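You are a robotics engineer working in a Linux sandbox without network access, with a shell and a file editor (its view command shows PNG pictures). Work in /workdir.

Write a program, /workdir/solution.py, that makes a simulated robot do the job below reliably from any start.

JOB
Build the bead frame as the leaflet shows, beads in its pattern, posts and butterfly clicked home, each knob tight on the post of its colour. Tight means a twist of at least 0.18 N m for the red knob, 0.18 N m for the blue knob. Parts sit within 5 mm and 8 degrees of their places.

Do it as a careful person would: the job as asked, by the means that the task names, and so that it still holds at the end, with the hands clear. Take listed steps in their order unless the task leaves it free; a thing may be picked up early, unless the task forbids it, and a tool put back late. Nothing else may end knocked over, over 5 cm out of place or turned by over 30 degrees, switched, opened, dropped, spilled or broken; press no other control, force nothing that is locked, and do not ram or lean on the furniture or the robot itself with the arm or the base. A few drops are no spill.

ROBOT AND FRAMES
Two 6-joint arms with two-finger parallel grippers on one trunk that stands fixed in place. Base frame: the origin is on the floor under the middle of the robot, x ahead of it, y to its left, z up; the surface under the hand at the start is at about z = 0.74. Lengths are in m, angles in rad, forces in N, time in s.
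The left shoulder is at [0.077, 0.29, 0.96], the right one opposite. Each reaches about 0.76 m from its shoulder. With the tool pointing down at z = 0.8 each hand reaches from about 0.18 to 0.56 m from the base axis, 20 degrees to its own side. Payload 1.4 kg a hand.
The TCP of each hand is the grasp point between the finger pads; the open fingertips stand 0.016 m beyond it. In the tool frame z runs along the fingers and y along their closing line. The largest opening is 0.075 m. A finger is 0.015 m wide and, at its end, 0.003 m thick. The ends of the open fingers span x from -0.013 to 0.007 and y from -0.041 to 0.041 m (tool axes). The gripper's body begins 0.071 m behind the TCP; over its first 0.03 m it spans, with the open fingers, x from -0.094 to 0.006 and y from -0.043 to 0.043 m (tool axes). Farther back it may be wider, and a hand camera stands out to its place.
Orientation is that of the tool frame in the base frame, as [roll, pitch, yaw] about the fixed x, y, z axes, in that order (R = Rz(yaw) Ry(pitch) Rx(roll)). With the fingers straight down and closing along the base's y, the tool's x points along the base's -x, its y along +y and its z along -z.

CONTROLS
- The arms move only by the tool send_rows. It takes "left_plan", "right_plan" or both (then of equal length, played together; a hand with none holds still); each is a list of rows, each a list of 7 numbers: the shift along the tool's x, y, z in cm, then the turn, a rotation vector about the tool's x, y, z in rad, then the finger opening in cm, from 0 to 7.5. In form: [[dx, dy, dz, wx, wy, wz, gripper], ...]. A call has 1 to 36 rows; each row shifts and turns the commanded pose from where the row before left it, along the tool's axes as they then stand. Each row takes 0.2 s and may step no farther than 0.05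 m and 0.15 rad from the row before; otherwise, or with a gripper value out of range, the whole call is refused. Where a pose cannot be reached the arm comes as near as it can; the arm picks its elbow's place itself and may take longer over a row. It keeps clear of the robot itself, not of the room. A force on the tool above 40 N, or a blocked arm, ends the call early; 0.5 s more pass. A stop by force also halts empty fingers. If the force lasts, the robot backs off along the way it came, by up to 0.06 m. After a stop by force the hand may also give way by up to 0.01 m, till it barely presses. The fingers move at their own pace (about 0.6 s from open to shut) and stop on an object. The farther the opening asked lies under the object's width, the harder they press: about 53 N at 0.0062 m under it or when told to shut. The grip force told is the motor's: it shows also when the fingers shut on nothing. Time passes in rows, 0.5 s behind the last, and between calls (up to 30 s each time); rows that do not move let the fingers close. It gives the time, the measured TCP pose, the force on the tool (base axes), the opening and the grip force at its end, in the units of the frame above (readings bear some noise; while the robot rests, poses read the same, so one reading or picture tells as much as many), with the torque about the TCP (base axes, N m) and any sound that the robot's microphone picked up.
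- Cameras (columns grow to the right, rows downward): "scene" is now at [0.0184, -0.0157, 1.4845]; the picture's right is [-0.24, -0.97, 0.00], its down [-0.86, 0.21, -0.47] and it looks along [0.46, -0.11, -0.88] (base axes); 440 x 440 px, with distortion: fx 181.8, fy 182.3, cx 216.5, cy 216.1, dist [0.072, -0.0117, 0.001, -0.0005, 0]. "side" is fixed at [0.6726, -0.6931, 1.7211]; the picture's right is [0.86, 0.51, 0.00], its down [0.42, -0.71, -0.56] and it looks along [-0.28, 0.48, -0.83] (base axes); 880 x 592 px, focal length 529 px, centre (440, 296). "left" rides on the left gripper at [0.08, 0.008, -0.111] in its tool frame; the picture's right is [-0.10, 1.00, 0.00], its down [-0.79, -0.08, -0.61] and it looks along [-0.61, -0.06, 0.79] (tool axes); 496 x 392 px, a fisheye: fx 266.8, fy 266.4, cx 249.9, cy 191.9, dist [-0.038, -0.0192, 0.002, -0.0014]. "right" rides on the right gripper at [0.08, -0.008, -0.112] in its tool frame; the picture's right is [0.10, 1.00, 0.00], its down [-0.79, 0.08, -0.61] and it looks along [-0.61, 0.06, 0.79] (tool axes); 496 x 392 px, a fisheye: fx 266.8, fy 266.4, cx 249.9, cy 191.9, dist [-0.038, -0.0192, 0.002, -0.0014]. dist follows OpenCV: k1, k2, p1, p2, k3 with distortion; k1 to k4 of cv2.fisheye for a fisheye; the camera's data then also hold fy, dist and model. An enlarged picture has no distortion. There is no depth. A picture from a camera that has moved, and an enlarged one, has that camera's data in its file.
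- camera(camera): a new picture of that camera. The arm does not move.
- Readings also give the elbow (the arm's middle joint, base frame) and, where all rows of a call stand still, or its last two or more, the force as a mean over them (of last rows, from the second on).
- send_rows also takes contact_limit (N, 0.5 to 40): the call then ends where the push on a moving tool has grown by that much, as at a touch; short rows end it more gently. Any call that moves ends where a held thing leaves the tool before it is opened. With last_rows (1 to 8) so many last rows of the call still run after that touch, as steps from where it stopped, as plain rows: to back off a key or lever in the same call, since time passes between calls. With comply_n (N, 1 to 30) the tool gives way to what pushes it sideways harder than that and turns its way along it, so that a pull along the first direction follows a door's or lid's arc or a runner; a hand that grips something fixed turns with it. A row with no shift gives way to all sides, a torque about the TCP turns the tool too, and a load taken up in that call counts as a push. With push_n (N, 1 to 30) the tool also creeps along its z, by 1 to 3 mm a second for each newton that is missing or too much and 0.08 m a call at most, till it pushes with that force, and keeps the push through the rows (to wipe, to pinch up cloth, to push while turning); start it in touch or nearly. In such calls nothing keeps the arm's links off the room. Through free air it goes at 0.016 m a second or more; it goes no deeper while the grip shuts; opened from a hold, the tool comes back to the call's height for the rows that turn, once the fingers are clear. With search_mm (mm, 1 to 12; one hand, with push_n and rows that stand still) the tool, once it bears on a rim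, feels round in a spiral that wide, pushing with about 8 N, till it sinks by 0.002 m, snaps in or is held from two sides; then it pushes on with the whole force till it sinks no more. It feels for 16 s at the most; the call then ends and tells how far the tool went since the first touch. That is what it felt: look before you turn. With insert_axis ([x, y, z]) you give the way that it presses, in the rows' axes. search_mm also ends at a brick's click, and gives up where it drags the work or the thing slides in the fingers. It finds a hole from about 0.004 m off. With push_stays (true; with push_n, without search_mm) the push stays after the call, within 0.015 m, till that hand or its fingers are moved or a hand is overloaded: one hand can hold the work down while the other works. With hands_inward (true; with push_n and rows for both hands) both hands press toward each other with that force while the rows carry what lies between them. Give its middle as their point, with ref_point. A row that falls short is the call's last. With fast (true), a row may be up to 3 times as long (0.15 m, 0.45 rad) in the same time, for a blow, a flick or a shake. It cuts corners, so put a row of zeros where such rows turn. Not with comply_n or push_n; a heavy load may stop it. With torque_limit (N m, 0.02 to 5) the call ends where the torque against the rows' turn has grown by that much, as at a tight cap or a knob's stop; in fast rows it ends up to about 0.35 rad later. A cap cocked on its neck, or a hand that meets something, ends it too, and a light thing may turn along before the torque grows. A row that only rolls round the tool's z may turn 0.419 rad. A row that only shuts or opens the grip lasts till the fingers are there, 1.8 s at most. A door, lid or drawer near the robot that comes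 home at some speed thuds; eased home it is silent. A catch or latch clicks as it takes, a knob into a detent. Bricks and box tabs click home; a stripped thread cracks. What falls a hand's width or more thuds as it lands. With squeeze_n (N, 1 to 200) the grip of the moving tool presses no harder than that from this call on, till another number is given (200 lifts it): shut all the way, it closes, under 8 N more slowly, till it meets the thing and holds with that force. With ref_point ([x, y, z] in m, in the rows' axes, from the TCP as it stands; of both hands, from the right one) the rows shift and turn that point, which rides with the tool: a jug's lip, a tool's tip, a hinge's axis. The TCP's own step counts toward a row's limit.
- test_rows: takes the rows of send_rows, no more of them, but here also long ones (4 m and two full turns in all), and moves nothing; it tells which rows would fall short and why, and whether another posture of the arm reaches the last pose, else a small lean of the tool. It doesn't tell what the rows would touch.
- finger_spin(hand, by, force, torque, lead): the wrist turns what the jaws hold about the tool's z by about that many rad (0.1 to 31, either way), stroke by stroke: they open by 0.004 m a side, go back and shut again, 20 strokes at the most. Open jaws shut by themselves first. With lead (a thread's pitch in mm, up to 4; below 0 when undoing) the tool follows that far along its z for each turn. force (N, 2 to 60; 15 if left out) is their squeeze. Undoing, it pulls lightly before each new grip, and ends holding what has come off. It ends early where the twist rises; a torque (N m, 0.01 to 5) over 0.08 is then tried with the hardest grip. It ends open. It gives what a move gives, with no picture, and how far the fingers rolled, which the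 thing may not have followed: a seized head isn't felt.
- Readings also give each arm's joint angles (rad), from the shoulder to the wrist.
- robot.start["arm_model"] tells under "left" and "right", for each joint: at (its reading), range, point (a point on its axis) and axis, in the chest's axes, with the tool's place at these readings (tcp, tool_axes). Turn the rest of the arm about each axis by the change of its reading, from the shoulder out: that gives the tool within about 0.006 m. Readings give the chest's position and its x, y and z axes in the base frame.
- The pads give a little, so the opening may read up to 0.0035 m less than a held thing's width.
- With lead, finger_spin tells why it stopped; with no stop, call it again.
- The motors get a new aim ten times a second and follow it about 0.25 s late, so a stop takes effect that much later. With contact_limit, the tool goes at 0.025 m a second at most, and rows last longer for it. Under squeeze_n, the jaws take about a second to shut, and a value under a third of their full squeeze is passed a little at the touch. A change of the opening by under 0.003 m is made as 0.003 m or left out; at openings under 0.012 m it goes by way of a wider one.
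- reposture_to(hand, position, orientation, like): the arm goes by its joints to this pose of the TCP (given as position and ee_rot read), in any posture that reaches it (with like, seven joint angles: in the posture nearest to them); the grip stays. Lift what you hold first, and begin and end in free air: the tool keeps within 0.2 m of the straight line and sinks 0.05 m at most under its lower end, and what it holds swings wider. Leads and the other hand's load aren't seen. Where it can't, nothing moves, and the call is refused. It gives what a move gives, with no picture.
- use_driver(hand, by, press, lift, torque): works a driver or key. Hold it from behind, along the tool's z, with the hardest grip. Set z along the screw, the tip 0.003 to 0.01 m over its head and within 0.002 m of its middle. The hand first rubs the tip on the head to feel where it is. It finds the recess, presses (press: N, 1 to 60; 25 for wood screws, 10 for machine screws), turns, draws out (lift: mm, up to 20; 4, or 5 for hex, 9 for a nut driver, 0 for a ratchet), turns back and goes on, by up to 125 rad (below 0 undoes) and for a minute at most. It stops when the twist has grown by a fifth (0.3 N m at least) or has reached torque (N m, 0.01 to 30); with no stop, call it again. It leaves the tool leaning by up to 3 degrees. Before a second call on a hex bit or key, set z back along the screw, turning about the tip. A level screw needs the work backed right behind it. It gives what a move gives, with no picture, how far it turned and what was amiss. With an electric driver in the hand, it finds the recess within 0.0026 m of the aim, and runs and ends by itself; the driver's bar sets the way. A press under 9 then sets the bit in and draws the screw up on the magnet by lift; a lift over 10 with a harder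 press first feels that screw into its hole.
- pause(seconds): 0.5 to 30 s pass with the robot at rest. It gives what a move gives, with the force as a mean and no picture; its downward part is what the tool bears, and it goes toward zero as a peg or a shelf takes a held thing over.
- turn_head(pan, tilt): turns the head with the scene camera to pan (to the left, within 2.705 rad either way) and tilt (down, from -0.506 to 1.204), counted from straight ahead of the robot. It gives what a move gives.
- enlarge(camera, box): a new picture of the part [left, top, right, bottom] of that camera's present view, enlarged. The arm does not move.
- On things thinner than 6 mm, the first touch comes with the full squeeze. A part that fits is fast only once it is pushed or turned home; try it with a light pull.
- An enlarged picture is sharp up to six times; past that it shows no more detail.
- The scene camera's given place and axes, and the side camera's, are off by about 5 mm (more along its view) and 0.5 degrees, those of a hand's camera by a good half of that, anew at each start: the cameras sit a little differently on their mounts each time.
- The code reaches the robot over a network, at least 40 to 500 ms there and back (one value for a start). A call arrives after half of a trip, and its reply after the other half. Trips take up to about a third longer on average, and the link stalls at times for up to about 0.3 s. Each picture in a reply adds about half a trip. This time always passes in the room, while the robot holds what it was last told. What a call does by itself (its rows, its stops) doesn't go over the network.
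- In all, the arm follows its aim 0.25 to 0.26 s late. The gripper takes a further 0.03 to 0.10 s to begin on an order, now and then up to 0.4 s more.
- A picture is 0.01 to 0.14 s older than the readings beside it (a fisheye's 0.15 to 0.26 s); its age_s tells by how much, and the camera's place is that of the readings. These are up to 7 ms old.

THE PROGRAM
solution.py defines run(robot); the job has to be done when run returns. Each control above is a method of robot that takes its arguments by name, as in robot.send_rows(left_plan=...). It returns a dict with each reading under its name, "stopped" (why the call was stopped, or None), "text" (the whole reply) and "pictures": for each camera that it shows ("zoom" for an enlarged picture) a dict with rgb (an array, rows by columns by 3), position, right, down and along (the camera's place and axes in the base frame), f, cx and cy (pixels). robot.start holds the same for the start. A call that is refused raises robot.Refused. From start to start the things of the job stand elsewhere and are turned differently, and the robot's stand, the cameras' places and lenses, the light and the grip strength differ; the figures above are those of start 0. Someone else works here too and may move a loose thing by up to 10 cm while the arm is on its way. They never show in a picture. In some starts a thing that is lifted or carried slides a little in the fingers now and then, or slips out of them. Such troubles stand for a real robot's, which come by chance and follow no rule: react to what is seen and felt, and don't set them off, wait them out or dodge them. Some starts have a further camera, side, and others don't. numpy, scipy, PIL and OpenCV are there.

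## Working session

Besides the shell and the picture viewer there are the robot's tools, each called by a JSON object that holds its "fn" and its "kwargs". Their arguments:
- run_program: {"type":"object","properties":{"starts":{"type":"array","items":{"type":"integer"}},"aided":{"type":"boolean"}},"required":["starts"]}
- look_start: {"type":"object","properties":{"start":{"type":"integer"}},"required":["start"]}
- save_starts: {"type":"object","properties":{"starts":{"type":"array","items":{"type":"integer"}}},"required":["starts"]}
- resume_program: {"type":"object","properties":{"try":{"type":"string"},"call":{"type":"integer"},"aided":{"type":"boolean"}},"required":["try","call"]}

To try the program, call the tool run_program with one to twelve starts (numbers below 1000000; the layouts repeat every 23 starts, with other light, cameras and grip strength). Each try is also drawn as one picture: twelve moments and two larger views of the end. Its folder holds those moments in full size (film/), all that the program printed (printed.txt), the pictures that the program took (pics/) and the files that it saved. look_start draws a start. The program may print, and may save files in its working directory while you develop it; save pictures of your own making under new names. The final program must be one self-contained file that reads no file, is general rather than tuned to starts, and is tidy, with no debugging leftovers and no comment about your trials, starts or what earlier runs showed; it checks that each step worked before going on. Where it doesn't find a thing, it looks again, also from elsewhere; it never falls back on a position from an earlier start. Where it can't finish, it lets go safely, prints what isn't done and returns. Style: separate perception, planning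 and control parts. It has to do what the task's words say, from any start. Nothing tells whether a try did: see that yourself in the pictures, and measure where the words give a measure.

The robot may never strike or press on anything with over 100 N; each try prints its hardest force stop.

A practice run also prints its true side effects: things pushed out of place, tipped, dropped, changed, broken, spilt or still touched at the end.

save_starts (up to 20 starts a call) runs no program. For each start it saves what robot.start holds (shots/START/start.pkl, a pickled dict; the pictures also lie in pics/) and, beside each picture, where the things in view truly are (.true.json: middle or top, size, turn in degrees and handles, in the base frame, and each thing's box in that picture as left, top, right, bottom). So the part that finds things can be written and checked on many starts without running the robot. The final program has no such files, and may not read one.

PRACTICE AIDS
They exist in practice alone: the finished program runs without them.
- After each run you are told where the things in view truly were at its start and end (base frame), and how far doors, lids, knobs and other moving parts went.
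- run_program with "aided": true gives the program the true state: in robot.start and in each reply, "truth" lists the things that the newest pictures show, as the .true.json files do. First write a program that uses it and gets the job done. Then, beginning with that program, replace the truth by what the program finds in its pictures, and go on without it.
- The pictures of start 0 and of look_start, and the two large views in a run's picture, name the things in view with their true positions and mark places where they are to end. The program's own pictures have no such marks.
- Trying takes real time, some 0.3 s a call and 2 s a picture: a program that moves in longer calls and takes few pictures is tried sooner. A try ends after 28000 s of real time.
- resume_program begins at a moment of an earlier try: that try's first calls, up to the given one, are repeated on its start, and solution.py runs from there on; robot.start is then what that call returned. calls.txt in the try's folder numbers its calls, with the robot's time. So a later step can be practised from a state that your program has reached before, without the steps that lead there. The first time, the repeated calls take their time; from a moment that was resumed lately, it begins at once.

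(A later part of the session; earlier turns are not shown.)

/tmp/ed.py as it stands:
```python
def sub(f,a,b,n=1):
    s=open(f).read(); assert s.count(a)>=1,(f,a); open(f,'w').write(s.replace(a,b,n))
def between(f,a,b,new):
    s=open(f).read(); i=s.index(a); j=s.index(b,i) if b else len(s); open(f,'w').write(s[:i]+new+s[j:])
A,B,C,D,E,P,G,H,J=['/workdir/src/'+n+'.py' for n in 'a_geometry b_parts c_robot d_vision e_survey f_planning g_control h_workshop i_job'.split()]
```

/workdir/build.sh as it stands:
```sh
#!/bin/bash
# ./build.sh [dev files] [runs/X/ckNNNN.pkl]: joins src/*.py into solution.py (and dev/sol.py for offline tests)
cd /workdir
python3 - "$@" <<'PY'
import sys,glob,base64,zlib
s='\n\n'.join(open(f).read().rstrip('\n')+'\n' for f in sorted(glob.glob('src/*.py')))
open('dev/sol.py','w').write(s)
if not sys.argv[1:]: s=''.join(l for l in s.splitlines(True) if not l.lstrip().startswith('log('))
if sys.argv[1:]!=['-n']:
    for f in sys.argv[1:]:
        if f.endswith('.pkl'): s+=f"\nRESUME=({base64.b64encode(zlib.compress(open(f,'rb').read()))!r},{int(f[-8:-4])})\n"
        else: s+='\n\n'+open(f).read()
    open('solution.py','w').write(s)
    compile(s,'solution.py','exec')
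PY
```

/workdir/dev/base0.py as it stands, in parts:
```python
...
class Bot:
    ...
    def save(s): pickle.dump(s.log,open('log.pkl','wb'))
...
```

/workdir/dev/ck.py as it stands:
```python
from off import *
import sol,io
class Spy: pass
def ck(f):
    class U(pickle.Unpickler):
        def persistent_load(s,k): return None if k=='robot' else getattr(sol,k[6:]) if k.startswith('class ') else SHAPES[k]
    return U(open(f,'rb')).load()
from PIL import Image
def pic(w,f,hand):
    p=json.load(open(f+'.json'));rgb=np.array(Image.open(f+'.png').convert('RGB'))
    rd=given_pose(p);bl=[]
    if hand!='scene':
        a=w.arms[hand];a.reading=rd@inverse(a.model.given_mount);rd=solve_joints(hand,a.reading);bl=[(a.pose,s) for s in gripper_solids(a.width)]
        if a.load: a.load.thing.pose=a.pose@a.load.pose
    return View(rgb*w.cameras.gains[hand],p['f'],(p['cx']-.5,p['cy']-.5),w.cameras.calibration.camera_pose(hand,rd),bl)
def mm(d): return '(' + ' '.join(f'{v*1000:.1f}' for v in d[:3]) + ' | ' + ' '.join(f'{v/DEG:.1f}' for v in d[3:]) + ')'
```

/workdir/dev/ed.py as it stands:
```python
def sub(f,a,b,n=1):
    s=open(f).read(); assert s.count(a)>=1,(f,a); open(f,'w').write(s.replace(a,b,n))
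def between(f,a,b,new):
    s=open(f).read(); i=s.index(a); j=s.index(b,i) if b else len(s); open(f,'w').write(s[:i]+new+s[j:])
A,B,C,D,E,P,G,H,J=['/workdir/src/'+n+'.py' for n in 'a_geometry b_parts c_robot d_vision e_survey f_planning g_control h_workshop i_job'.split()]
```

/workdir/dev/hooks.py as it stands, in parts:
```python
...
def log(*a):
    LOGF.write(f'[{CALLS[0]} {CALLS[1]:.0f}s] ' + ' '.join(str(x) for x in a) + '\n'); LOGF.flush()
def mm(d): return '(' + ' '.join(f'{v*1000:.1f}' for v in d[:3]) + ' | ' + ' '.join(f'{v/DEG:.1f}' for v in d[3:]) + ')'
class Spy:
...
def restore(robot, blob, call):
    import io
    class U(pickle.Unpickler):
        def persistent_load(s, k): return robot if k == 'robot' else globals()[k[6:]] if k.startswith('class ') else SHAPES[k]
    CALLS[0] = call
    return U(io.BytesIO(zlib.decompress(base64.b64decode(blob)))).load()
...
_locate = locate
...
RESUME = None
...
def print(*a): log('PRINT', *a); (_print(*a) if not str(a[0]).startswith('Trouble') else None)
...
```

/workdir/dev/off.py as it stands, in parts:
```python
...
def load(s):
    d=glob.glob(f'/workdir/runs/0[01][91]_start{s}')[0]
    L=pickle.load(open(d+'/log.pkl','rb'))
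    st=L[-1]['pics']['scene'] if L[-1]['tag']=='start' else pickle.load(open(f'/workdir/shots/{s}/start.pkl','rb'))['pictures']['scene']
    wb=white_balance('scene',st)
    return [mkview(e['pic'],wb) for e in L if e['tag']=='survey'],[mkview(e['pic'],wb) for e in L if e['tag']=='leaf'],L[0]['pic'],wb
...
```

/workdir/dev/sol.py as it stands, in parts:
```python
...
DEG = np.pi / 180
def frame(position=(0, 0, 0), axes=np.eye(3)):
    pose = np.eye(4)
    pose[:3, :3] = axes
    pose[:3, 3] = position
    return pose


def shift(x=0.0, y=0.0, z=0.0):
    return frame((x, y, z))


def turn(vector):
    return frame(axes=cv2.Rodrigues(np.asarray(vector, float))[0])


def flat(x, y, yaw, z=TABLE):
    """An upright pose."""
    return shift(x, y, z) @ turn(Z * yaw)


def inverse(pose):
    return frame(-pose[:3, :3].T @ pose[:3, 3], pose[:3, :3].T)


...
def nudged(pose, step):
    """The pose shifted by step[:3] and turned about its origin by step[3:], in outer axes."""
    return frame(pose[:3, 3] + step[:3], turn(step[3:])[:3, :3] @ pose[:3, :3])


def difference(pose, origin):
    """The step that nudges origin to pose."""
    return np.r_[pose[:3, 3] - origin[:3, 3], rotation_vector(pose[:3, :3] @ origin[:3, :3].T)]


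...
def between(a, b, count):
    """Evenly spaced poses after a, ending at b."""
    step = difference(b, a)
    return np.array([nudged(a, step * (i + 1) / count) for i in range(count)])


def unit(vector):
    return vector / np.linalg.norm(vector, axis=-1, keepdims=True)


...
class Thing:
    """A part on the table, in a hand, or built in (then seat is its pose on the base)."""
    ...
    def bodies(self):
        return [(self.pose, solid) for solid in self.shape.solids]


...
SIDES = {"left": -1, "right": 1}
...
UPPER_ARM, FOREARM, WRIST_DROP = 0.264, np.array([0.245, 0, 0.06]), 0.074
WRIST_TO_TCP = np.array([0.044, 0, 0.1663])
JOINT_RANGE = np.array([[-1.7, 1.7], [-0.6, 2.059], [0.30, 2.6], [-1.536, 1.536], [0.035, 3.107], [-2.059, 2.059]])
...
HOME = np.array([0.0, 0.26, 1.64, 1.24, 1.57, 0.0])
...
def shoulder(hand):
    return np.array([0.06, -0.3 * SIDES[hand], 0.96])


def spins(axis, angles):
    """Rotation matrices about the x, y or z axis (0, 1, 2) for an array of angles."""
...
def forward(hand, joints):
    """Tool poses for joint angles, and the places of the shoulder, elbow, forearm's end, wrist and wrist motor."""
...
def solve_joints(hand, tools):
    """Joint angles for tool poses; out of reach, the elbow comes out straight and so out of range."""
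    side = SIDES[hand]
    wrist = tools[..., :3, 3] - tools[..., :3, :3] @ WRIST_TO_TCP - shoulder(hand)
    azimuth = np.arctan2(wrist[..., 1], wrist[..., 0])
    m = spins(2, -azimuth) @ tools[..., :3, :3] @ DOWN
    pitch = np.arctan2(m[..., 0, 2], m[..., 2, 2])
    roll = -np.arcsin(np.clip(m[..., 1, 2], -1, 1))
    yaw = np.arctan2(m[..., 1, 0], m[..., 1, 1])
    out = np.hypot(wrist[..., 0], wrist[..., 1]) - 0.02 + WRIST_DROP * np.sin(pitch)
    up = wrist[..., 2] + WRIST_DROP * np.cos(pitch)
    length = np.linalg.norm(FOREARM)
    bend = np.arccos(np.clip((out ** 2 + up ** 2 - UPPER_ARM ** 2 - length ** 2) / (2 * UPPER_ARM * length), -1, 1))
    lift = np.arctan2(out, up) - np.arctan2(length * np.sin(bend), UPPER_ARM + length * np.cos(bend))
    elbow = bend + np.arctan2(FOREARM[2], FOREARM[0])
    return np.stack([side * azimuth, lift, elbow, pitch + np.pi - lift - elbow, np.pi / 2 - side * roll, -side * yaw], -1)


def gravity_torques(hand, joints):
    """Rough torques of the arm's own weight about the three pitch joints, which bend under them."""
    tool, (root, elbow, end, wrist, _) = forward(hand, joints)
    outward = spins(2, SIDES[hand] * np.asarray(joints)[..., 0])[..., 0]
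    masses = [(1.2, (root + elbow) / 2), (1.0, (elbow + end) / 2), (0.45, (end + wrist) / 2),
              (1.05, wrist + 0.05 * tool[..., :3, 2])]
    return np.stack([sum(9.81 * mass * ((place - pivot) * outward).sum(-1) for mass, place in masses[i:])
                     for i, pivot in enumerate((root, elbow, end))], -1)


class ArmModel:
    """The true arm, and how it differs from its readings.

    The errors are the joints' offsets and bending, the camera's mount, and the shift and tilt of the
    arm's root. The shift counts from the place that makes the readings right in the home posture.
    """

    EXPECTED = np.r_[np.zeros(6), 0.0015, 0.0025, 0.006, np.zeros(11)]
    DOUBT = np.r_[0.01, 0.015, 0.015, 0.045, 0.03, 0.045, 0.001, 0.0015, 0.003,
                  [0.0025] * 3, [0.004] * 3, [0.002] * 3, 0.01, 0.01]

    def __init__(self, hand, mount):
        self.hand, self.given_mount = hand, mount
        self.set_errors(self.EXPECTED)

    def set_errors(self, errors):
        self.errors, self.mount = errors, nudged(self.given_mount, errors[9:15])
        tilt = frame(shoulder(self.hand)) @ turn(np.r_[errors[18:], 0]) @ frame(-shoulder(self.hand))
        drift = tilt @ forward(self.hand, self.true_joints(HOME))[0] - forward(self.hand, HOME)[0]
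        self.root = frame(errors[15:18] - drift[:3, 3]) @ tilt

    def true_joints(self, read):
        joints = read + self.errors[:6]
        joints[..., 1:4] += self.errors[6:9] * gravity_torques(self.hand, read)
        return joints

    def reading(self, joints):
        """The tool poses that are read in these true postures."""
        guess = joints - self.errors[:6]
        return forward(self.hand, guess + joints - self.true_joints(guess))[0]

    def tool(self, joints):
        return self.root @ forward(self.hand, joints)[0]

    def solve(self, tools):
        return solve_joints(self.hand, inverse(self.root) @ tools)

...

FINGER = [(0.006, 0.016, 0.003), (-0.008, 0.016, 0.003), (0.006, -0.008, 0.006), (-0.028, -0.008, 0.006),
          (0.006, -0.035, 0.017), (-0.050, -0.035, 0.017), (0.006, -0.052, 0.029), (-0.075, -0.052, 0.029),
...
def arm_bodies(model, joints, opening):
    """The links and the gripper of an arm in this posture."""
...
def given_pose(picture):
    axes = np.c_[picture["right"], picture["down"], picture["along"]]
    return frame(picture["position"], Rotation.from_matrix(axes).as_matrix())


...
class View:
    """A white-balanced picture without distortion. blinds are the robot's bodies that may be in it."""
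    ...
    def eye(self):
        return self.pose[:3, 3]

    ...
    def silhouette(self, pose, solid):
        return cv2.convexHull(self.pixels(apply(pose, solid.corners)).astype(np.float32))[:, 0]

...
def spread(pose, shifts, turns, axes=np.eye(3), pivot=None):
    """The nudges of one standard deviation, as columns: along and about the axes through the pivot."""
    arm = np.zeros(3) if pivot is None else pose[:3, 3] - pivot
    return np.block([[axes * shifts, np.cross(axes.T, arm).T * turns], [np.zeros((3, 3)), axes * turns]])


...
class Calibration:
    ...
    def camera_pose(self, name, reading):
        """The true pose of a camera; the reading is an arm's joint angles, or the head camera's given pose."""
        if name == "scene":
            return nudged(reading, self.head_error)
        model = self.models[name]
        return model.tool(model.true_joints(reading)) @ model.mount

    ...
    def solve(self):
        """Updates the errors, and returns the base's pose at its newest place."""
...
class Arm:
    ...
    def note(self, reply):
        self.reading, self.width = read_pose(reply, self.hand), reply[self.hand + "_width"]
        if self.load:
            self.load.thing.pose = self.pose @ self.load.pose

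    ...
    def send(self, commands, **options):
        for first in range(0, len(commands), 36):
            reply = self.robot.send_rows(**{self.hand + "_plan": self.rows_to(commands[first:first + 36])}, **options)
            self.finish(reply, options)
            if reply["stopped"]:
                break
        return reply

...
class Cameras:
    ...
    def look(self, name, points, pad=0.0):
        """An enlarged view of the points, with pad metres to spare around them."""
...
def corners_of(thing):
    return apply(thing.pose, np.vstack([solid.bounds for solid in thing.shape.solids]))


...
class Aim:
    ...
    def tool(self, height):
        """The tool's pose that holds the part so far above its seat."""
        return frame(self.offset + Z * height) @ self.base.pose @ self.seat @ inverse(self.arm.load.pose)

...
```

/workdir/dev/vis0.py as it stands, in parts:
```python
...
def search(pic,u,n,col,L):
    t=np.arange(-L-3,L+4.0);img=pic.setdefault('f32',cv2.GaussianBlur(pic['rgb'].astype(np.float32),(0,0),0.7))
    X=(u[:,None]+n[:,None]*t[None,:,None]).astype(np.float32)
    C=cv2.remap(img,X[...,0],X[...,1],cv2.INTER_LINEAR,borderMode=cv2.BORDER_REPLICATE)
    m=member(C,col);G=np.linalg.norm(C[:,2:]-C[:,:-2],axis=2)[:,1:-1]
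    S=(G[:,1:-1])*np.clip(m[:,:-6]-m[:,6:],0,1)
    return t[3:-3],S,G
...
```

View /tmp/m1.png

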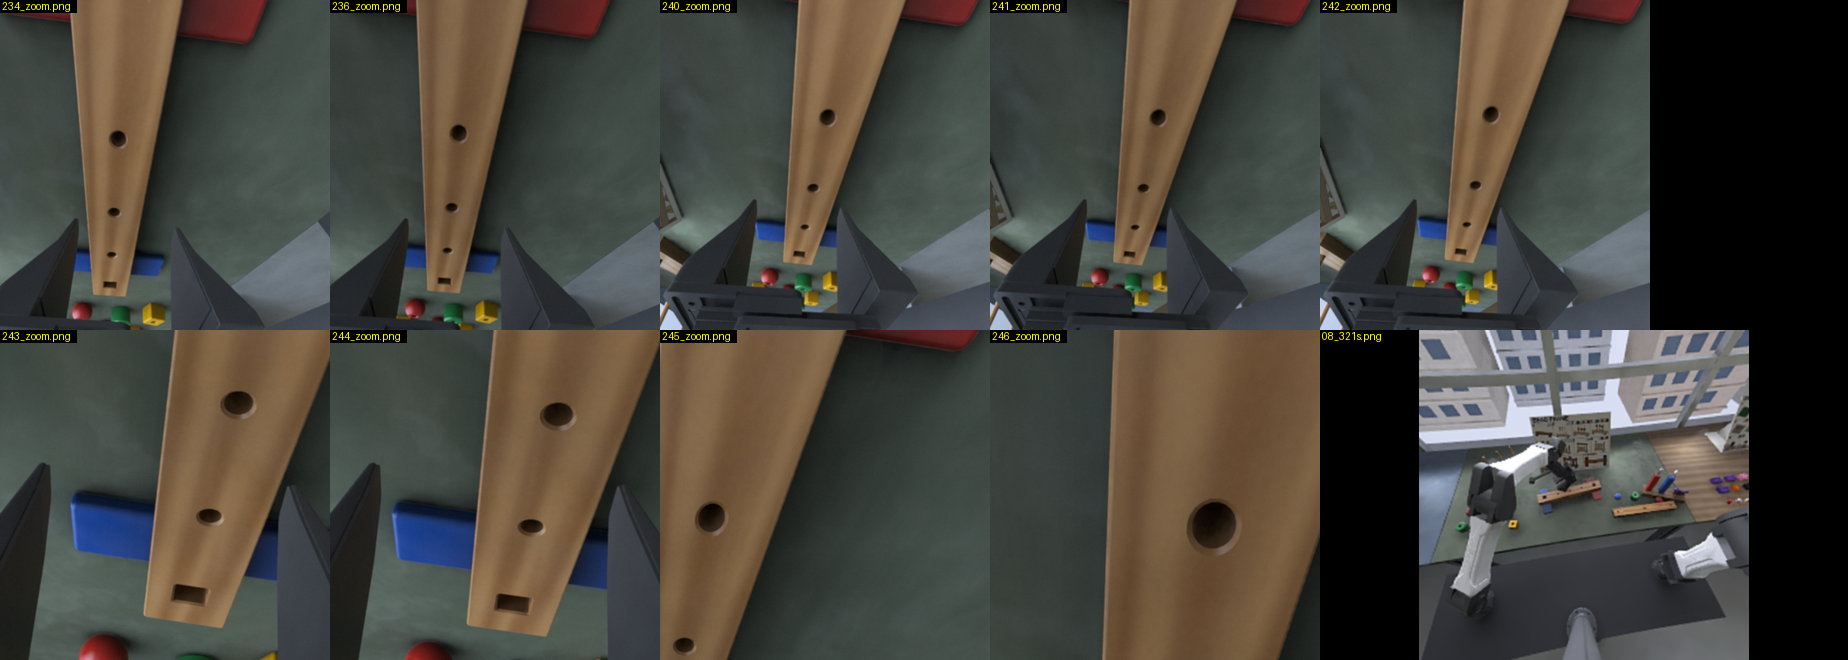

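```bash
cd /workdir; cat > solution.py <<'E'
from PIL import Image
def run(robot):
    r = robot.pause(seconds=0.5)
    for k in ('right_position','right_joint angles','right_ft_force','right_elbow'): print(k, r.get(k))
    for cam, box in (('scene',[120,100,360,340]),('side',[200,100,700,500])):
        try:
            z = robot.enlarge(camera=cam, box=box)
            Image.fromarray(z['pictures']['zoom']['rgb']).save(cam+'.png')
            print([(t['name'],t['centre']) for t in z.get('truth',[]) if t['name'] in ('red post','frame base')])
        except Exception as e: print(e)
E
```

```text
(no output)
```

{"fn": "resume_program", "kwargs": {"try": "031_start3", "call": 214, "aided": true}}

```text
start 3: the program ran to its end; ended at 297 s after 3 calls; force stops 0; side effects: none; picture: runs/032_start3/film.png
truly, at the start (base frame, m): frame base middle [0.488, -0.017, 0.762], turned 98.0 degrees; wooden rod middle [0.668, 0.381, 0.827], turned -153.0 degrees; wooden rod middle [0.697, 0.324, 0.827], turned -153.0 degrees; wooden rod middle [0.727, 0.266, 0.827], turned -153.0 degrees; ball bead middle [0.326, 0.005, 0.757], turned -149.0 degrees; ball bead middle [0.451, 0.473, 0.757], turned 8.0 degrees; ball bead middle [0.435, 0.389, 0.757], turned 85.0 degrees; cube bead middle [0.52, 0.416, 0.757], turned 6.0 degrees; cube bead middle [0.351, 0.266, 0.757], turned 168.0 degrees; cube bead middle [0.3, -0.088, 0.757], turned -104.0 degrees; drum bead middle [0.298, 0.173, 0.757], turned -86.0 degrees; drum bead middle [0.414, 0.302, 0.757], turned -174.0 degrees; drum bead middle [0.379, 0.497, 0.757], turned -129.0 degrees; top rail middle [0.345, -0.296, 0.754], turned -91.0 degrees; red post middle [0.555, -0.284, 0.843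], turned -106.0 degrees; red knob middle [0.267, -0.169, 0.75], turned 67.0 degrees
truly, at the end (base frame, m): frame base middle [0.488, -0.017, 0.762], turned 98.0 degrees; wooden rod middle [0.668, 0.381, 0.827], turned -153.0 degrees; wooden rod middle [0.697, 0.324, 0.827], turned -153.0 degrees; wooden rod middle [0.727, 0.266, 0.827], turned -153.0 degrees; ball bead middle [0.499, 0.297, 0.757], turned -79.0 degrees; ball bead middle [0.451, 0.473, 0.757], turned 8.0 degrees; ball bead middle [0.435, 0.389, 0.757], turned 85.0 degrees; cube bead middle [0.52, 0.416, 0.757], turned 6.0 degrees; cube bead middle [0.351, 0.266, 0.757], turned 168.0 degrees; cube bead middle [0.359, 0.416, 0.757], turned 90.0 degrees; drum bead middle [0.418, -0.356, 0.757], turned 12.0 degrees; drum bead middle [0.414, 0.302, 0.757], turned -174.0 degrees; drum bead middle [0.379, 0.497, 0.757], turned -129.0 degrees; top rail middle [0.34, -0.376, 0.754], turned -90.0 degrees; red post middle [0.555, -0.284, 0.843], turned -106.0 degrees; red knob middle [0.42, -0.475, 0.75], turned -121.0 degrees
right_position [0.4958, -0.0413, 0.8188]
right_joint angles [0.529, 1.318, 0.0, 0.342, 1.477, 1.316, -1.119]
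right_ft_force [5.1, 2.5, -2.1]
right_elbow [0.2981, -0.161, 1.026]
[('frame base', [0.488, -0.017, 0.762]), ('red post', [0.555, -0.284, 0.843])]
[('frame base', [0.488, -0.017, 0.762]), ('red post', [0.555, -0.284, 0.843])]
```

```bash
cd /workdir; cat > dev/t13.py <<'E'
from ck import *
import glob
w=ck('../runs/031_start3/ck0360.pkl')
m=w.models['right']
q=m.true_joints(np.array([0.529,1.318,0.342,1.477,1.316,-1.119]))
print(m.tool(q)[:3,3], m.tool(m.true_joints(np.array([0.53,1.346,0.286,1.507,1.317,-1.118])))[:3,3])
ims=[]
for f in sorted(glob.glob('../runs/032_start3/pics/*_zoom.json'))[-2:]:
    p=json.load(open(f)); rgb=np.array(Image.open(f[:-5]+'.png').convert('RGB'))
    pose=given_pose(p)
    if pose[2,3]<1.6: pose=w.cameras.calibration.camera_pose('scene',pose)
    v=View(rgb,p['f'],(p['cx']-.5,p['cy']-.5),pose)
    im=cv2.resize(rgb,None,fx=2,fy=2,interpolation=cv2.INTER_CUBIC)
    for b in arm_bodies(m,q,0.0677)[:8]+Thing('base',flat(.488,-.017,98.4*DEG)).bodies():
        cv2.polylines(im,[np.round(v.silhouette(*b)*2+.5).astype(np.int32)],True,(0,255,255),1)
    ims.append(im[:880])
Image.fromarray(np.hstack([np.pad(i,((0,880-len(i)),(0,0),(0,0))) for i in ims])).save('/tmp/m1.png')
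E
cd dev; python3 t13.py
```

```text
[ 0.4973 -0.0279  0.8187] [ 0.4971 -0.0276  0.8185]
```

View /tmp/m1.png

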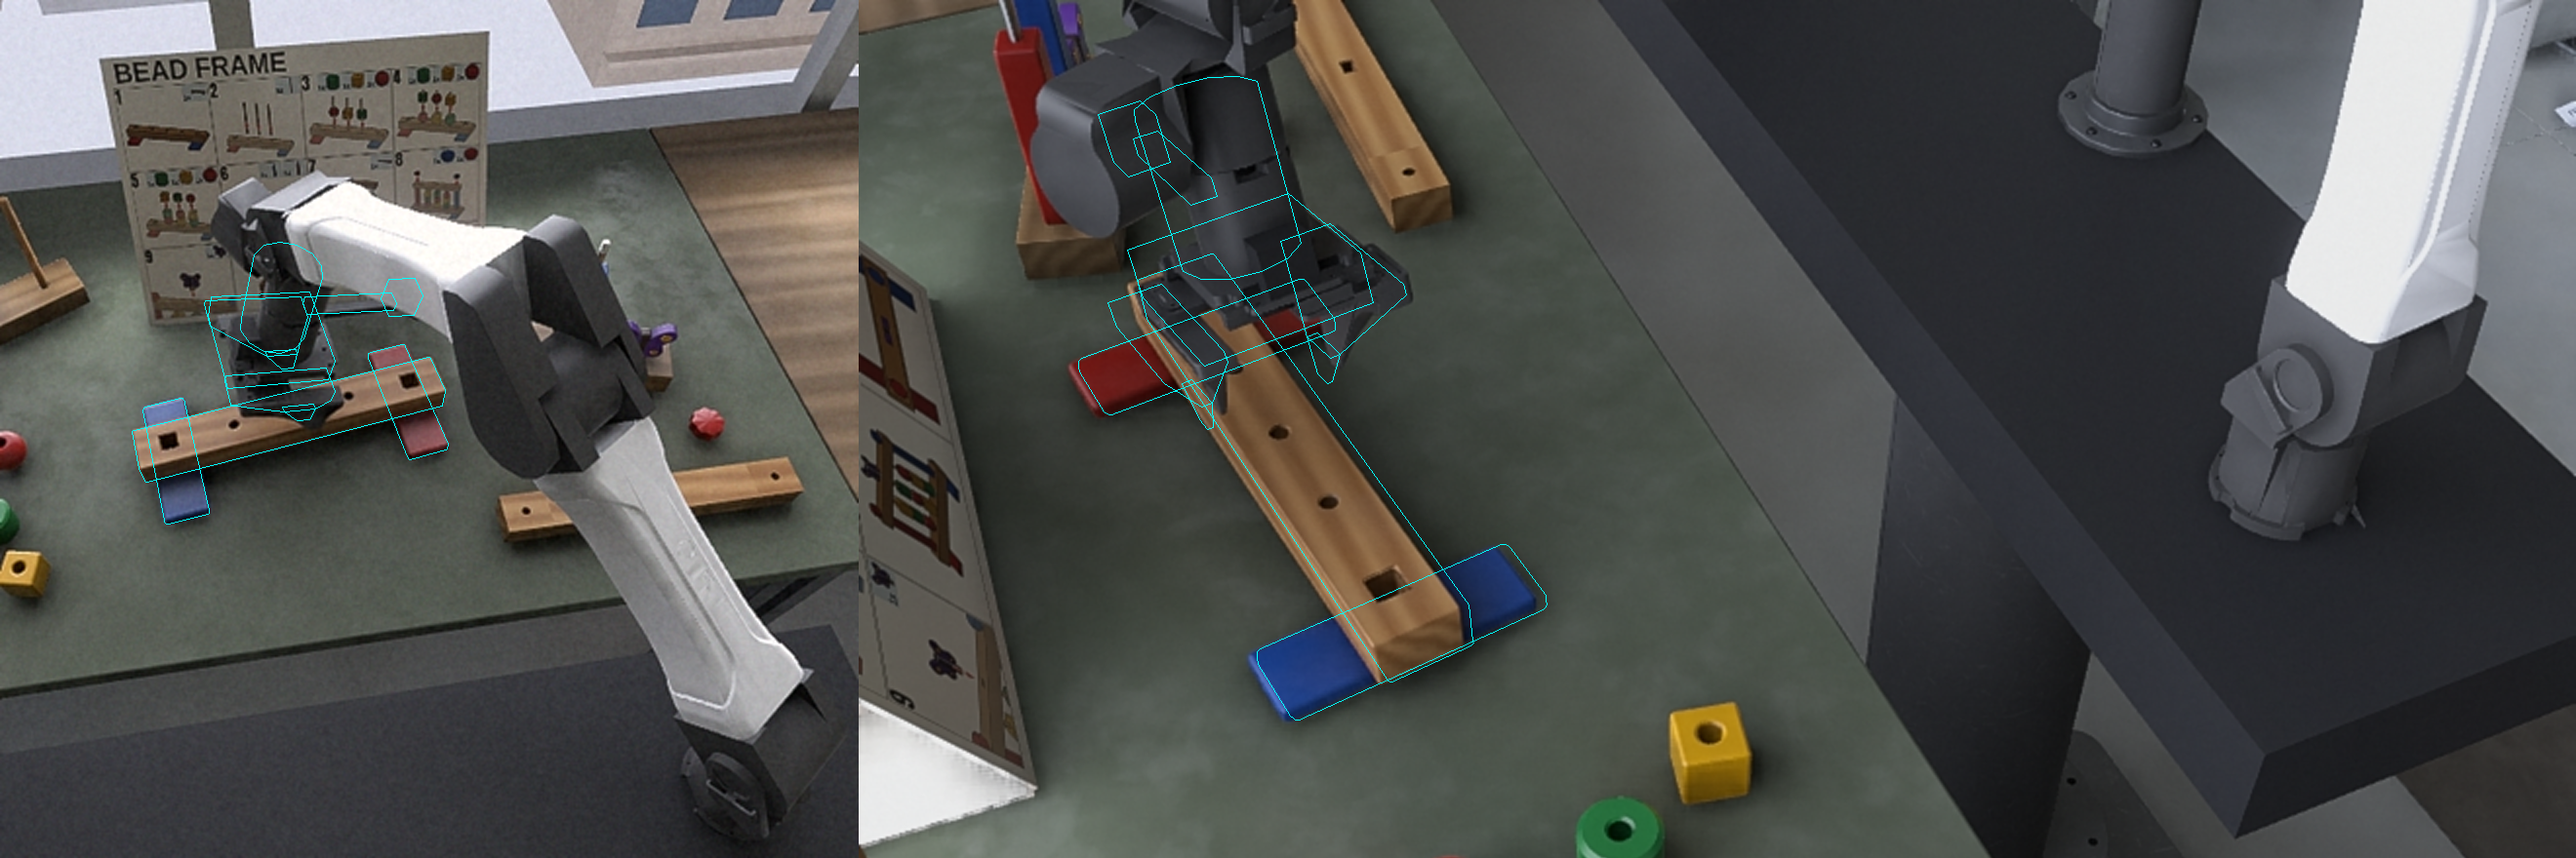

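```bash
cd /workdir; cat > dev/exp4.py <<'E'
def run(robot):
    job = restore(Spy(robot), *RESUME); arm = job.arms['right']; m = arm.model
    r = robot.pause(seconds=0.5); arm.load = None; arm.note(r); arm.command = arm.reading; arm.opening = 0.068; arm.trim = np.zeros(6)
    true = flat(0.488, -0.0169, 98.4 * DEG); base = Thing('base', true); start = arm.reading.copy()
    way = unit(np.array([-0.86, -0.51, 1.0]))
    for d in (0, 0.003, 0.006, 0.012, 0.02, 0.035, 0.06, 0.035, 0.02, 0.012, 0.006, 0.003, 0):
        arm.send(between(arm.command, frame(way * d) @ start, 4)); r = robot.pause(seconds=1.0); arm.note(r)
        v = job.cameras.look('right', corners_of(base), 0.03)
        f = _locate(v, base.shape.solids, true, spread(true, [0.015] * 3, [0.02] * 3, pivot=v.eye))
        log(d, r['right_position'], r['right_joint angles'], r['right_ft_force'], 'cam err', mm(difference(true @ inverse(f.pose) @ v.pose, v.pose)), round(f.support, 2))
E
./build.sh dev/hooks.py dev/exp4.py runs/031_start3/ck0360.pkl
```

```text
(no output)
```

{"fn": "resume_program", "kwargs": {"try": "031_start3", "call": 214}}

```text
start 3: the program ran to its end; ended at 341 s after 50 calls; force stops 0; side effects: none; picture: runs/033_start3/film.png
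truly, at the start (base frame, m): frame base middle [0.488, -0.017, 0.762], turned 98.0 degrees; wooden rod middle [0.668, 0.381, 0.827], turned -153.0 degrees; wooden rod middle [0.697, 0.324, 0.827], turned -153.0 degrees; wooden rod middle [0.727, 0.266, 0.827], turned -153.0 degrees; ball bead middle [0.326, 0.005, 0.757], turned -149.0 degrees; ball bead middle [0.451, 0.473, 0.757], turned 8.0 degrees; ball bead middle [0.435, 0.389, 0.757], turned 85.0 degrees; cube bead middle [0.52, 0.416, 0.757], turned 6.0 degrees; cube bead middle [0.351, 0.266, 0.757], turned 168.0 degrees; cube bead middle [0.3, -0.088, 0.757], turned -104.0 degrees; drum bead middle [0.298, 0.173, 0.757], turned -86.0 degrees; drum bead middle [0.414, 0.302, 0.757], turned -174.0 degrees; drum bead middle [0.379, 0.497, 0.757], turned -129.0 degrees; top rail middle [0.345, -0.296, 0.754], turned -91.0 degrees; red post middle [0.555, -0.284, 0.843], turned -106.0 degrees; red knob middle [0.267, -0.169, 0.75], turned 67.0 degrees
truly, at the end (base frame, m): frame base middle [0.488, -0.017, 0.762], turned 98.0 degrees; wooden rod middle [0.668, 0.381, 0.827], turned -153.0 degrees; wooden rod middle [0.697, 0.324, 0.827], turned -153.0 degrees; wooden rod middle [0.727, 0.266, 0.827], turned -153.0 degrees; ball bead middle [0.499, 0.297, 0.757], turned -79.0 degrees; ball bead middle [0.451, 0.473, 0.757], turned 8.0 degrees; ball bead middle [0.435, 0.389, 0.757], turned 85.0 degrees; cube bead middle [0.52, 0.416, 0.757], turned 6.0 degrees; cube bead middle [0.351, 0.266, 0.757], turned 168.0 degrees; cube bead middle [0.359, 0.416, 0.757], turned 90.0 degrees; drum bead middle [0.418, -0.356, 0.757], turned 12.0 degrees; drum bead middle [0.414, 0.302, 0.757], turned -174.0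 degrees; drum bead middle [0.379, 0.497, 0.757], turned -129.0 degrees; top rail middle [0.34, -0.376, 0.754], turned -90.0 degrees; red post middle [0.555, -0.284, 0.843], turned -106.0 degrees; red knob middle [0.42, -0.475, 0.75], turned -121.0 degrees
```

```bash
cd /workdir; cat runs/033_start3/log.txt
```

```text
[363 298s] 0 [0.4948, -0.0418, 0.8178] [0.529, 1.318, 0.0, 0.347, 1.477, 1.316, -1.119] [4.5, 1.2, -1.5] cam err (-15.0 -9.6 -3.1 | -0.3 0.1 -0.0) 0.99
[366 302s] 0.003 [0.4959, -0.0411, 0.824] [0.529, 1.267, 0.0, 0.426, 1.433, 1.316, -1.114] [-8.0, -4.6, 0.9] cam err (-11.4 -7.4 -1.7 | -0.2 0.1 -0.0) 0.98
[369 305s] 0.006 [0.4945, -0.0421, 0.8254] [0.529, 1.251, 0.0, 0.45, 1.426, 1.316, -1.114] [-7.6, -3.0, -0.8] cam err (-9.9 -5.9 -1.4 | -0.2 -0.1 0.0) 0.99
[372 308s] 0.012 [0.4907, -0.0437, 0.83] [0.529, 1.185, 0.0, 0.564, 1.377, 1.316, -1.112] [-9.2, -6.8, 0.1] cam err (-4.8 -3.2 -0.2 | -0.2 0.0 -0.0) 0.99
[375 312s] 0.02 [0.4852, -0.0469, 0.8323] [0.529, 1.141, 0.0, 0.641, 1.351, 1.316, -1.112] [1.1, 1.5, -2.4] cam err (-3.4 -1.5 -0.4 | -0.2 0.0 -0.0) 0.98
[378 315s] 0.035 [0.477, -0.0518, 0.8443] [0.529, 1.054, 0.0, 0.761, 1.316, 1.316, -1.112] [6.3, 2.8, -0.8] cam err (-1.7 -0.9 -0.1 | -0.2 -0.1 -0.0) 0.98
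[381 319s] 0.06 [0.4603, -0.0603, 0.8615] [0.531, 0.934, 0.0, 0.92, 1.281, 1.316, -1.11] [7.0, 2.5, -0.2] cam err (-0.8 -0.4 -0.2 | -0.2 -0.1 -0.0) 0.99
[384 322s] 0.035 [0.4746, -0.0532, 0.8457] [0.529, 1.044, 0.0, 0.777, 1.314, 1.316, -1.108] [-5.6, -3.0, 0.5] cam err (-2.4 1.0 0.3 | -0.2 -0.1 0.2) 0.97
[386 326s] 0.02 [0.4832, -0.0471, 0.8361] [0.531, 1.127, 0.0, 0.653, 1.353, 1.316, -1.108] [0.7, -0.4, 1.4] cam err (-3.2 -0.1 0.6 | -0.2 -0.1 0.2) 0.99
[389 329s] 0.012 [0.4874, -0.0447, 0.83] [0.531, 1.187, 0.0, 0.562, 1.389, 1.316, -1.107] [2.5, 1.4, 1.9] cam err (-5.0 -1.3 -0.4 | -0.3 0.1 0.2) 0.98
[391 333s] 0.006 [0.4918, -0.0422, 0.8242] [0.531, 1.239, 0.0, 0.478, 1.417, 1.316, -1.107] [0.9, 1.2, -1.5] cam err (-8.6 -3.2 -1.3 | -0.2 0.1 0.2) 0.98
[394 336s] 0.003 [0.4919, -0.0425, 0.8192] [0.529, 1.279, 0.0, 0.419, 1.447, 1.316, -1.107] [7.8, 4.7, -1.0] cam err (-12.4 -5.3 -2.5 | -0.3 0.2 0.2) 0.99
[396 340s] 0 [0.4939, -0.0412, 0.8185] [0.529, 1.321, 0.0, 0.339, 1.484, 1.316, -1.107] [4.1, 3.2, -0.9] cam err (-15.3 -7.4 -3.0 | -0.3 0.1 0.2) 0.99
```

```bash
cd /workdir
cat > dev/t14.py <<'E'
from ck import *
import re
w=ck('../runs/031_start3/ck0360.pkl')
m=w.models['right']; hand='right'
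data=[]
for l in open('../runs/033_start3/log.txt'):
    g=re.search(r'\] \[(.*?)\] \[.*cam err \((.*) \| (.*)\)',l)
    if g:
        q=np.delete(np.array(eval('['+g[1]+']')),2); e=np.r_[np.array(g[2].split(),float)/1000,np.array(g[3].split(),float)*DEG]
        data.append((q,nudged(m.tool(m.true_joints(q))@m.mount,e)))
cal=w.cameras.calibration
S=[s for s in cal.sightings if s[0]==hand]
print(len(S), [round(s[1][2],2) for s in S], 'shift', m.root[:3,3])
def jac(q):
    t=forward(hand,q)[0]
    return np.array([difference(forward(hand,q+1e-5*e)[0],t)/1e-5 for e in np.eye(6)]).T
def model(x,lam,wrot,mode):
    err=ArmModel.EXPECTED+ArmModel.DOUBT*x
    mount=nudged(m.given_mount,err[9:15])
    tilt=frame(shoulder(hand))@turn(np.r_[err[18:],0])@frame(-shoulder(hand))
    def plain(q):
        j=q+err[:6]; j[1:4]+=err[6:9]*gravity_torques(hand,q); return j
    drift=tilt@forward(hand,plain(HOME))[0]-forward(hand,HOME)[0]
    sh=err[15:18]-drift[:3,3]
    def cam(q):
        j=plain(q)
        if mode==0: return frame(sh)@tilt@forward(hand,j)[0]@mount
        W=np.r_[1,1,1,[wrot]*3]; Jm=jac(j if mode==1 else q)*W[:,None]
        j=j+Jm.T@np.linalg.solve(Jm@Jm.T+lam**2*np.eye(6),np.r_[sh,0,0,0])
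        return tilt@forward(hand,j)[0]@mount
    return cam,sh
for mode,lam,wrot in [(0,0,1),(1,0,1),(1,.005,1),(1,.01,1),(1,.015,1),(1,.02,1),(1,.03,1),(2,.01,1),(2,.015,1),(2,.02,1),(1,.015,.3)]:
    def res(x):
        cam,_=model(x,lam,wrot,mode)
        r=[s[3]@difference(cam(s[1])@s[2],flat(*cal.places[s[4]])) for s in S]
        r+=[difference(cam(q),t)/np.r_[[.001]*3,[.003]*3] for q,t in data]
        return np.r_[np.ravel(r),x]
    s=least_squares(res,(m.errors-ArmModel.EXPECTED)/ArmModel.DOUBT,max_nfev=12)
    r=s.fun; n=len(S)*6
    print(mode,lam,wrot,'cal',round((r[:n]**2).sum(),1),'data',round((r[n:-20]**2).sum(),1),'prior',round((r[-20:]**2).sum(),1),model(s.x,lam,wrot,mode)[1], r[n:-20].reshape(-1,6)[:7,0].round(1))
E
cd dev; python3 t14.py
```

```text
9 [np.float64(1.66), np.float64(1.21), np.float64(1.62), np.float64(2.15), np.float64(1.12), np.float64(1.96), np.float64(2.19), np.float64(1.22), np.float64(1.59)] shift [-0.0221  0.0019  0.0007]
0 0 1 cal 132.3 data 309.2 prior 59.4 [-0.0255 -0.0018 -0.0133] [ 6.7  3.6  2.3 -1.9 -2.7 -3.7 -3.6]
1 0 1 cal 153.8 data 218.6 prior 22.6 [-0.0196  0.0067  0.0134] [-3.2  4.5  4.4  2.4  1.6  0.4 -0.4]
1 0.005 1 cal 112.4 data 161.1 prior 19.0 [-0.019   0.006   0.0076] [-2.9  3.7  3.7  2.   1.4  0.3 -0.4]
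1 0.01 1 cal 59.1 data 24.2 prior 10.4 [-0.0218  0.005   0.0012] [-0.1 -0.1 -0.1 -0.3 -0.  -0.2 -0.2]
1 0.015 1 cal 156.9 data 375.9 prior 22.9 [-0.0269  0.0019  0.0115] [ 8.8  1.5  0.3 -2.6 -2.7 -2.9 -2.6]
1 0.02 1 cal 272.5 data 1032.9 prior 52.6 [-0.025   0.0004  0.0176] [15.   6.5  4.3 -1.9 -3.3 -4.5 -4.9]
1 0.03 1 cal 616.1 data 1153.6 prior 139.4 [-0.0158  0.0006  0.0167] [14.8  9.4  7.4  0.5 -1.6 -3.8 -4.9]
2 0.01 1 cal 60.9 data 24.2 prior 10.5 [-0.0216  0.0047  0.0015] [-0.1  0.   0.1 -0.3  0.  -0.2 -0.2]
2 0.015 1 cal 88.1 data 385.3 prior 26.7 [-0.0255  0.0009 -0.0021] [ 9.   0.3 -1.1 -3.3 -3.  -2.8 -2.1]
2 0.02 1 cal 162.6 data 1024.7 prior 61.8 [-0.0246 -0.0023  0.001 ] [15.3  5.2  2.7 -3.4 -4.3 -4.9 -4.6]
1 0.015 0.3 cal 177.3 data 740.8 prior 26.3 [-0.0264  0.0012  0.0146] [12.3  4.4  2.5 -2.4 -3.3 -4.  -4.1]
```

```bash
cd /workdir; PYTHONPATH=dev python3 - <<'E'
from ed import *
between(C,"def gravity_torques(","FINGER = [",'''def gravity_torques(hand, joints):
    """Rough torques of the arm's own weight about the three pitch joints, which bend under them."""
    tool, (root, elbow, end, wrist, _) = forward(hand, joints)
    outward = spins(2, SIDES[hand] * np.asarray(joints)[..., 0])[..., 0]
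    masses = [(1.2, (root + elbow) / 2), (1.0, (elbow + end) / 2), (0.45, (end + wrist) / 2),
              (1.05, wrist + 0.05 * tool[..., :3, 2])]
    return np.stack([sum(9.81 * mass * ((place - pivot) * outward).sum(-1) for mass, place in masses[i:])
                     for i, pivot in enumerate((root, elbow, end))], -1)


def joint_rates(hand, joints, velocity):
    """The joints' rates that shift the tool with this velocity, damped where the elbow is nearly straight."""
    side, (tool, (root, elbow, end, wrist, motor)) = SIDES[hand], forward(hand, joints)
    level = spins(2, side * joints[..., 0])[..., 1]
    axes = np.stack([0 * level + side * Z, level, level, level, -side * unit(motor - wrist), side * tool[..., :3, 2]], -2)
    levers = tool[..., None, :3, 3] - np.stack([0 * root + shoulder(hand), root, elbow, end, wrist, wrist], -2)
    effects = np.concatenate([np.cross(axes, levers), axes], -1)
    normal = effects @ np.swapaxes(effects, -1, -2) + 1e-4 * np.eye(6)
    return np.linalg.solve(normal, (effects[..., :3] @ velocity)[..., None])[..., 0]


class ArmModel:
    """The true arm, and how it differs from its readings.

    The errors are the joints' offsets and bending, the camera's mount, a shift of the tool and a tilt of the
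    arm's root. The shift acts through the joints, and counts from what makes the readings right in the home posture.
    """

    EXPECTED = np.r_[np.zeros(6), 0.0015, 0.0025, 0.006, np.zeros(11)]
    DOUBT = np.r_[0.01, 0.015, 0.015, 0.045, 0.03, 0.045, 0.001, 0.0015, 0.003,
                  [0.0025] * 3, [0.004] * 3, [0.002] * 3, 0.01, 0.01]

    def __init__(self, hand, mount):
        self.hand, self.given_mount = hand, mount
        self.set_errors(self.EXPECTED)

    def set_errors(self, errors):
        self.errors, self.mount = errors, nudged(self.given_mount, errors[9:15])
        self.root = frame(shoulder(self.hand)) @ turn(np.r_[errors[18:], 0]) @ frame(-shoulder(self.hand))
        self.shift = errors[15:18] + (forward(self.hand, HOME)[0] - self.tool(self.bent(HOME)))[:3, 3]

    def bent(self, read):
        joints = read + self.errors[:6]
        joints[..., 1:4] += self.errors[6:9] * gravity_torques(self.hand, read)
        return joints

    def true_joints(self, read):
        joints = self.bent(read)
        return joints + joint_rates(self.hand, joints, self.shift)

    def rough_reading(self, joints):
        return solve_joints(self.hand, frame(-self.shift) @ forward(self.hand, joints)[0]) - self.errors[:6]

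    def reading(self, joints):
        """The tool poses that are read in these true postures."""
        read = self.rough_reading(joints)
        for _ in range(10):
            read[..., 2] = np.maximum(read[..., 2], STRAIGHT + 0.15)
            read = read + 0.8 * (joints - self.true_joints(read))
        return forward(self.hand, read)[0]

    def tool(self, joints):
        return self.root @ forward(self.hand, joints)[0]

    def solve(self, tools):
        return solve_joints(self.hand, inverse(self.root) @ tools)

    def slack(self, joints):
        """How far the nearest joint is from the end of its range, truly or by its reading.

        A shift toward the shoulder keeps the true elbow from getting straight.
        """
        read = self.rough_reading(joints)
        elbow = 3.4 * (read[..., 2] + self.errors[2] - STRAIGHT - 0.707 * (joints[..., 2] - STRAIGHT)) - 0.1
        margins = np.minimum(np.minimum(joints, read) - JOINT_RANGE[:, 0], JOINT_RANGE[:, 1] - np.maximum(joints, read))
        return np.minimum(margins.min(-1), np.minimum(elbow, read[..., 2] - STRAIGHT - 0.17))

    def reach(self, points):
        """The level distance of points from the shoulder, counting what the shift takes from the arm's length."""
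        ways = np.asarray(points)[..., :2] - shoulder(self.hand)[:2]
        return np.linalg.norm(ways, axis=-1) + np.maximum(0, -2 * unit(ways) @ self.shift[:2])


''')
sub(C,"WRIST_TO_TCP = np","STRAIGHT = np.arctan2(FOREARM[2], FOREARM[0])        # the elbow's angle when the arm is stretched out\nWRIST_TO_TCP = np")
sub(C,"elbow = bend + np.arctan2(FOREARM[2], FOREARM[0])","elbow = bend + STRAIGHT")
E
./build.sh -n; cat > dev/t15.py <<'E'
from ck import *
import time
w=ck('../runs/031_start3/ck0360.pkl')
cal=w.cameras.calibration
for m in w.models.values(): m.set_errors(m.errors)
t=time.time(); print(cal.solve()[:2,3], time.time()-t)
for h,m in w.models.items():
    print(h,m.errors, m.shift)
    def jac(q):
        t=forward(h,q)[0]
        return np.array([difference(forward(h,q+1e-6*e)[0],t)/1e-6 for e in np.eye(6)]).T
    q=np.array([.3,.6,1.0,1.1,1.3,.5]); Jm=jac(q)
    print(Jm.T@np.linalg.solve(Jm@Jm.T+1e-4*np.eye(6),np.r_[m.shift,0,0,0]), joint_rates(h,q,m.shift))
    for e in (.32,.4,.5,.6,.8,.9,.95,1.0,1.05,1.1,1.3):
        q=np.array([0,1.5-e/2,e,1.2-e/2,1.5,.5]); r=m.reading(q); rq=solve_joints(h,r)
        print(e,round(m.slack(q),3),rq[2].round(3),mm(difference(m.tool(m.true_joints(rq)),m.tool(q))))
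E
cd dev; python3 t15.py
```

```text
[0.3305 0.0217] 5.065845966339111
left [ 0.0045 -0.0063 -0.0069 -0.0588  0.0045  0.0213  0.0006  0.0007  0.0046 -0.0001 -0.0003 -0.001   0.0001 -0.0004 -0.0001  0.0002 -0.      0.001   0.0059 -0.0029] [-0.0149  0.0015  0.0009]
[ 0.0066 -0.0777  0.1206 -0.0445  0.0028  0.0062] [ 0.0066 -0.0777  0.1206 -0.0445  0.0028  0.0062]
0.32 -0.292 0.582 (-51.4 -0.1 -37.5 | -0.1 7.2 0.0)
0.4 -0.484 0.518 (-46.2 -0.1 -33.2 | -0.1 6.3 0.0)
0.5 -0.725 0.437 (-40.8 -0.1 -27.7 | -0.1 5.1 0.0)
0.6 -0.965 0.356 (-34.9 -0.0 -22.0 | -0.0 3.9 0.0)
0.8 -0.442 0.291 (-1.5 0.0 -6.3 | -0.0 1.6 -0.0)
0.9 -0.135 0.628 (-0.0 -0.0 -0.0 | 0.0 0.0 -0.0)
0.95 -0.02 0.729 (-0.0 -0.0 -0.0 | 0.0 0.0 -0.0)
1.0 0.081 0.807 (-0.0 -0.0 -0.0 | -0.0 0.0 -0.0)
1.05 0.174 0.877 (-0.0 -0.0 -0.0 | -0.0 0.0 -0.0)
1.1 0.259 0.942 (-0.0 -0.0 -0.0 | -0.0 0.0 -0.0)
1.3 0.559 1.18 (-0.0 -0.0 -0.0 | -0.0 0.0 0.0)
right [-0.0029 -0.0057 -0.0124 -0.0924  0.0102 -0.0579  0.0006  0.0019  0.0073  0.0009 -0.0001 -0.0031  0.0038 -0.0035 -0.0005  0.0009  0.0001  0.     -0.0044 -0.0005] [-0.0224  0.0053  0.0017]
[ 0.026  -0.1059  0.1633 -0.0639  0.0111  0.0244] [ 0.026  -0.1059  0.1633 -0.0639  0.0111  0.0244]
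0.32 -0.292 0.799 (-84.2 -1.7 -51.1 | -0.4 10.6 -0.2)
0.4 -0.484 0.738 (-76.6 -1.5 -47.1 | -0.3 9.7 -0.2)
0.5 -0.725 0.66 (-67.2 -1.3 -42.0 | -0.3 8.5 -0.2)
0.6 -0.965 0.581 (-58.6 -1.1 -36.6 | -0.2 7.4 -0.1)
0.8 -1.446 0.419 (-49.9 -0.7 -26.6 | -0.2 4.9 -0.1)
0.9 -0.64 0.335 (-43.2 -0.6 -21.0 | -0.1 3.8 -0.0)
0.95 -0.437 0.293 (-15.4 -0.5 -14.0 | -0.1 3.2 -0.0)
1.0 -0.279 0.248 (28.6 -0.3 -1.7 | -0.1 2.0 0.0)
1.05 -0.147 0.694 (-0.2 -0.0 -0.0 | -0.0 0.0 0.0)
1.1 -0.031 0.81 (-0.0 -0.0 -0.0 | -0.0 0.0 0.0)
1.3 0.342 1.103 (-0.0 -0.0 -0.0 | -0.0 0.0 0.0)
```

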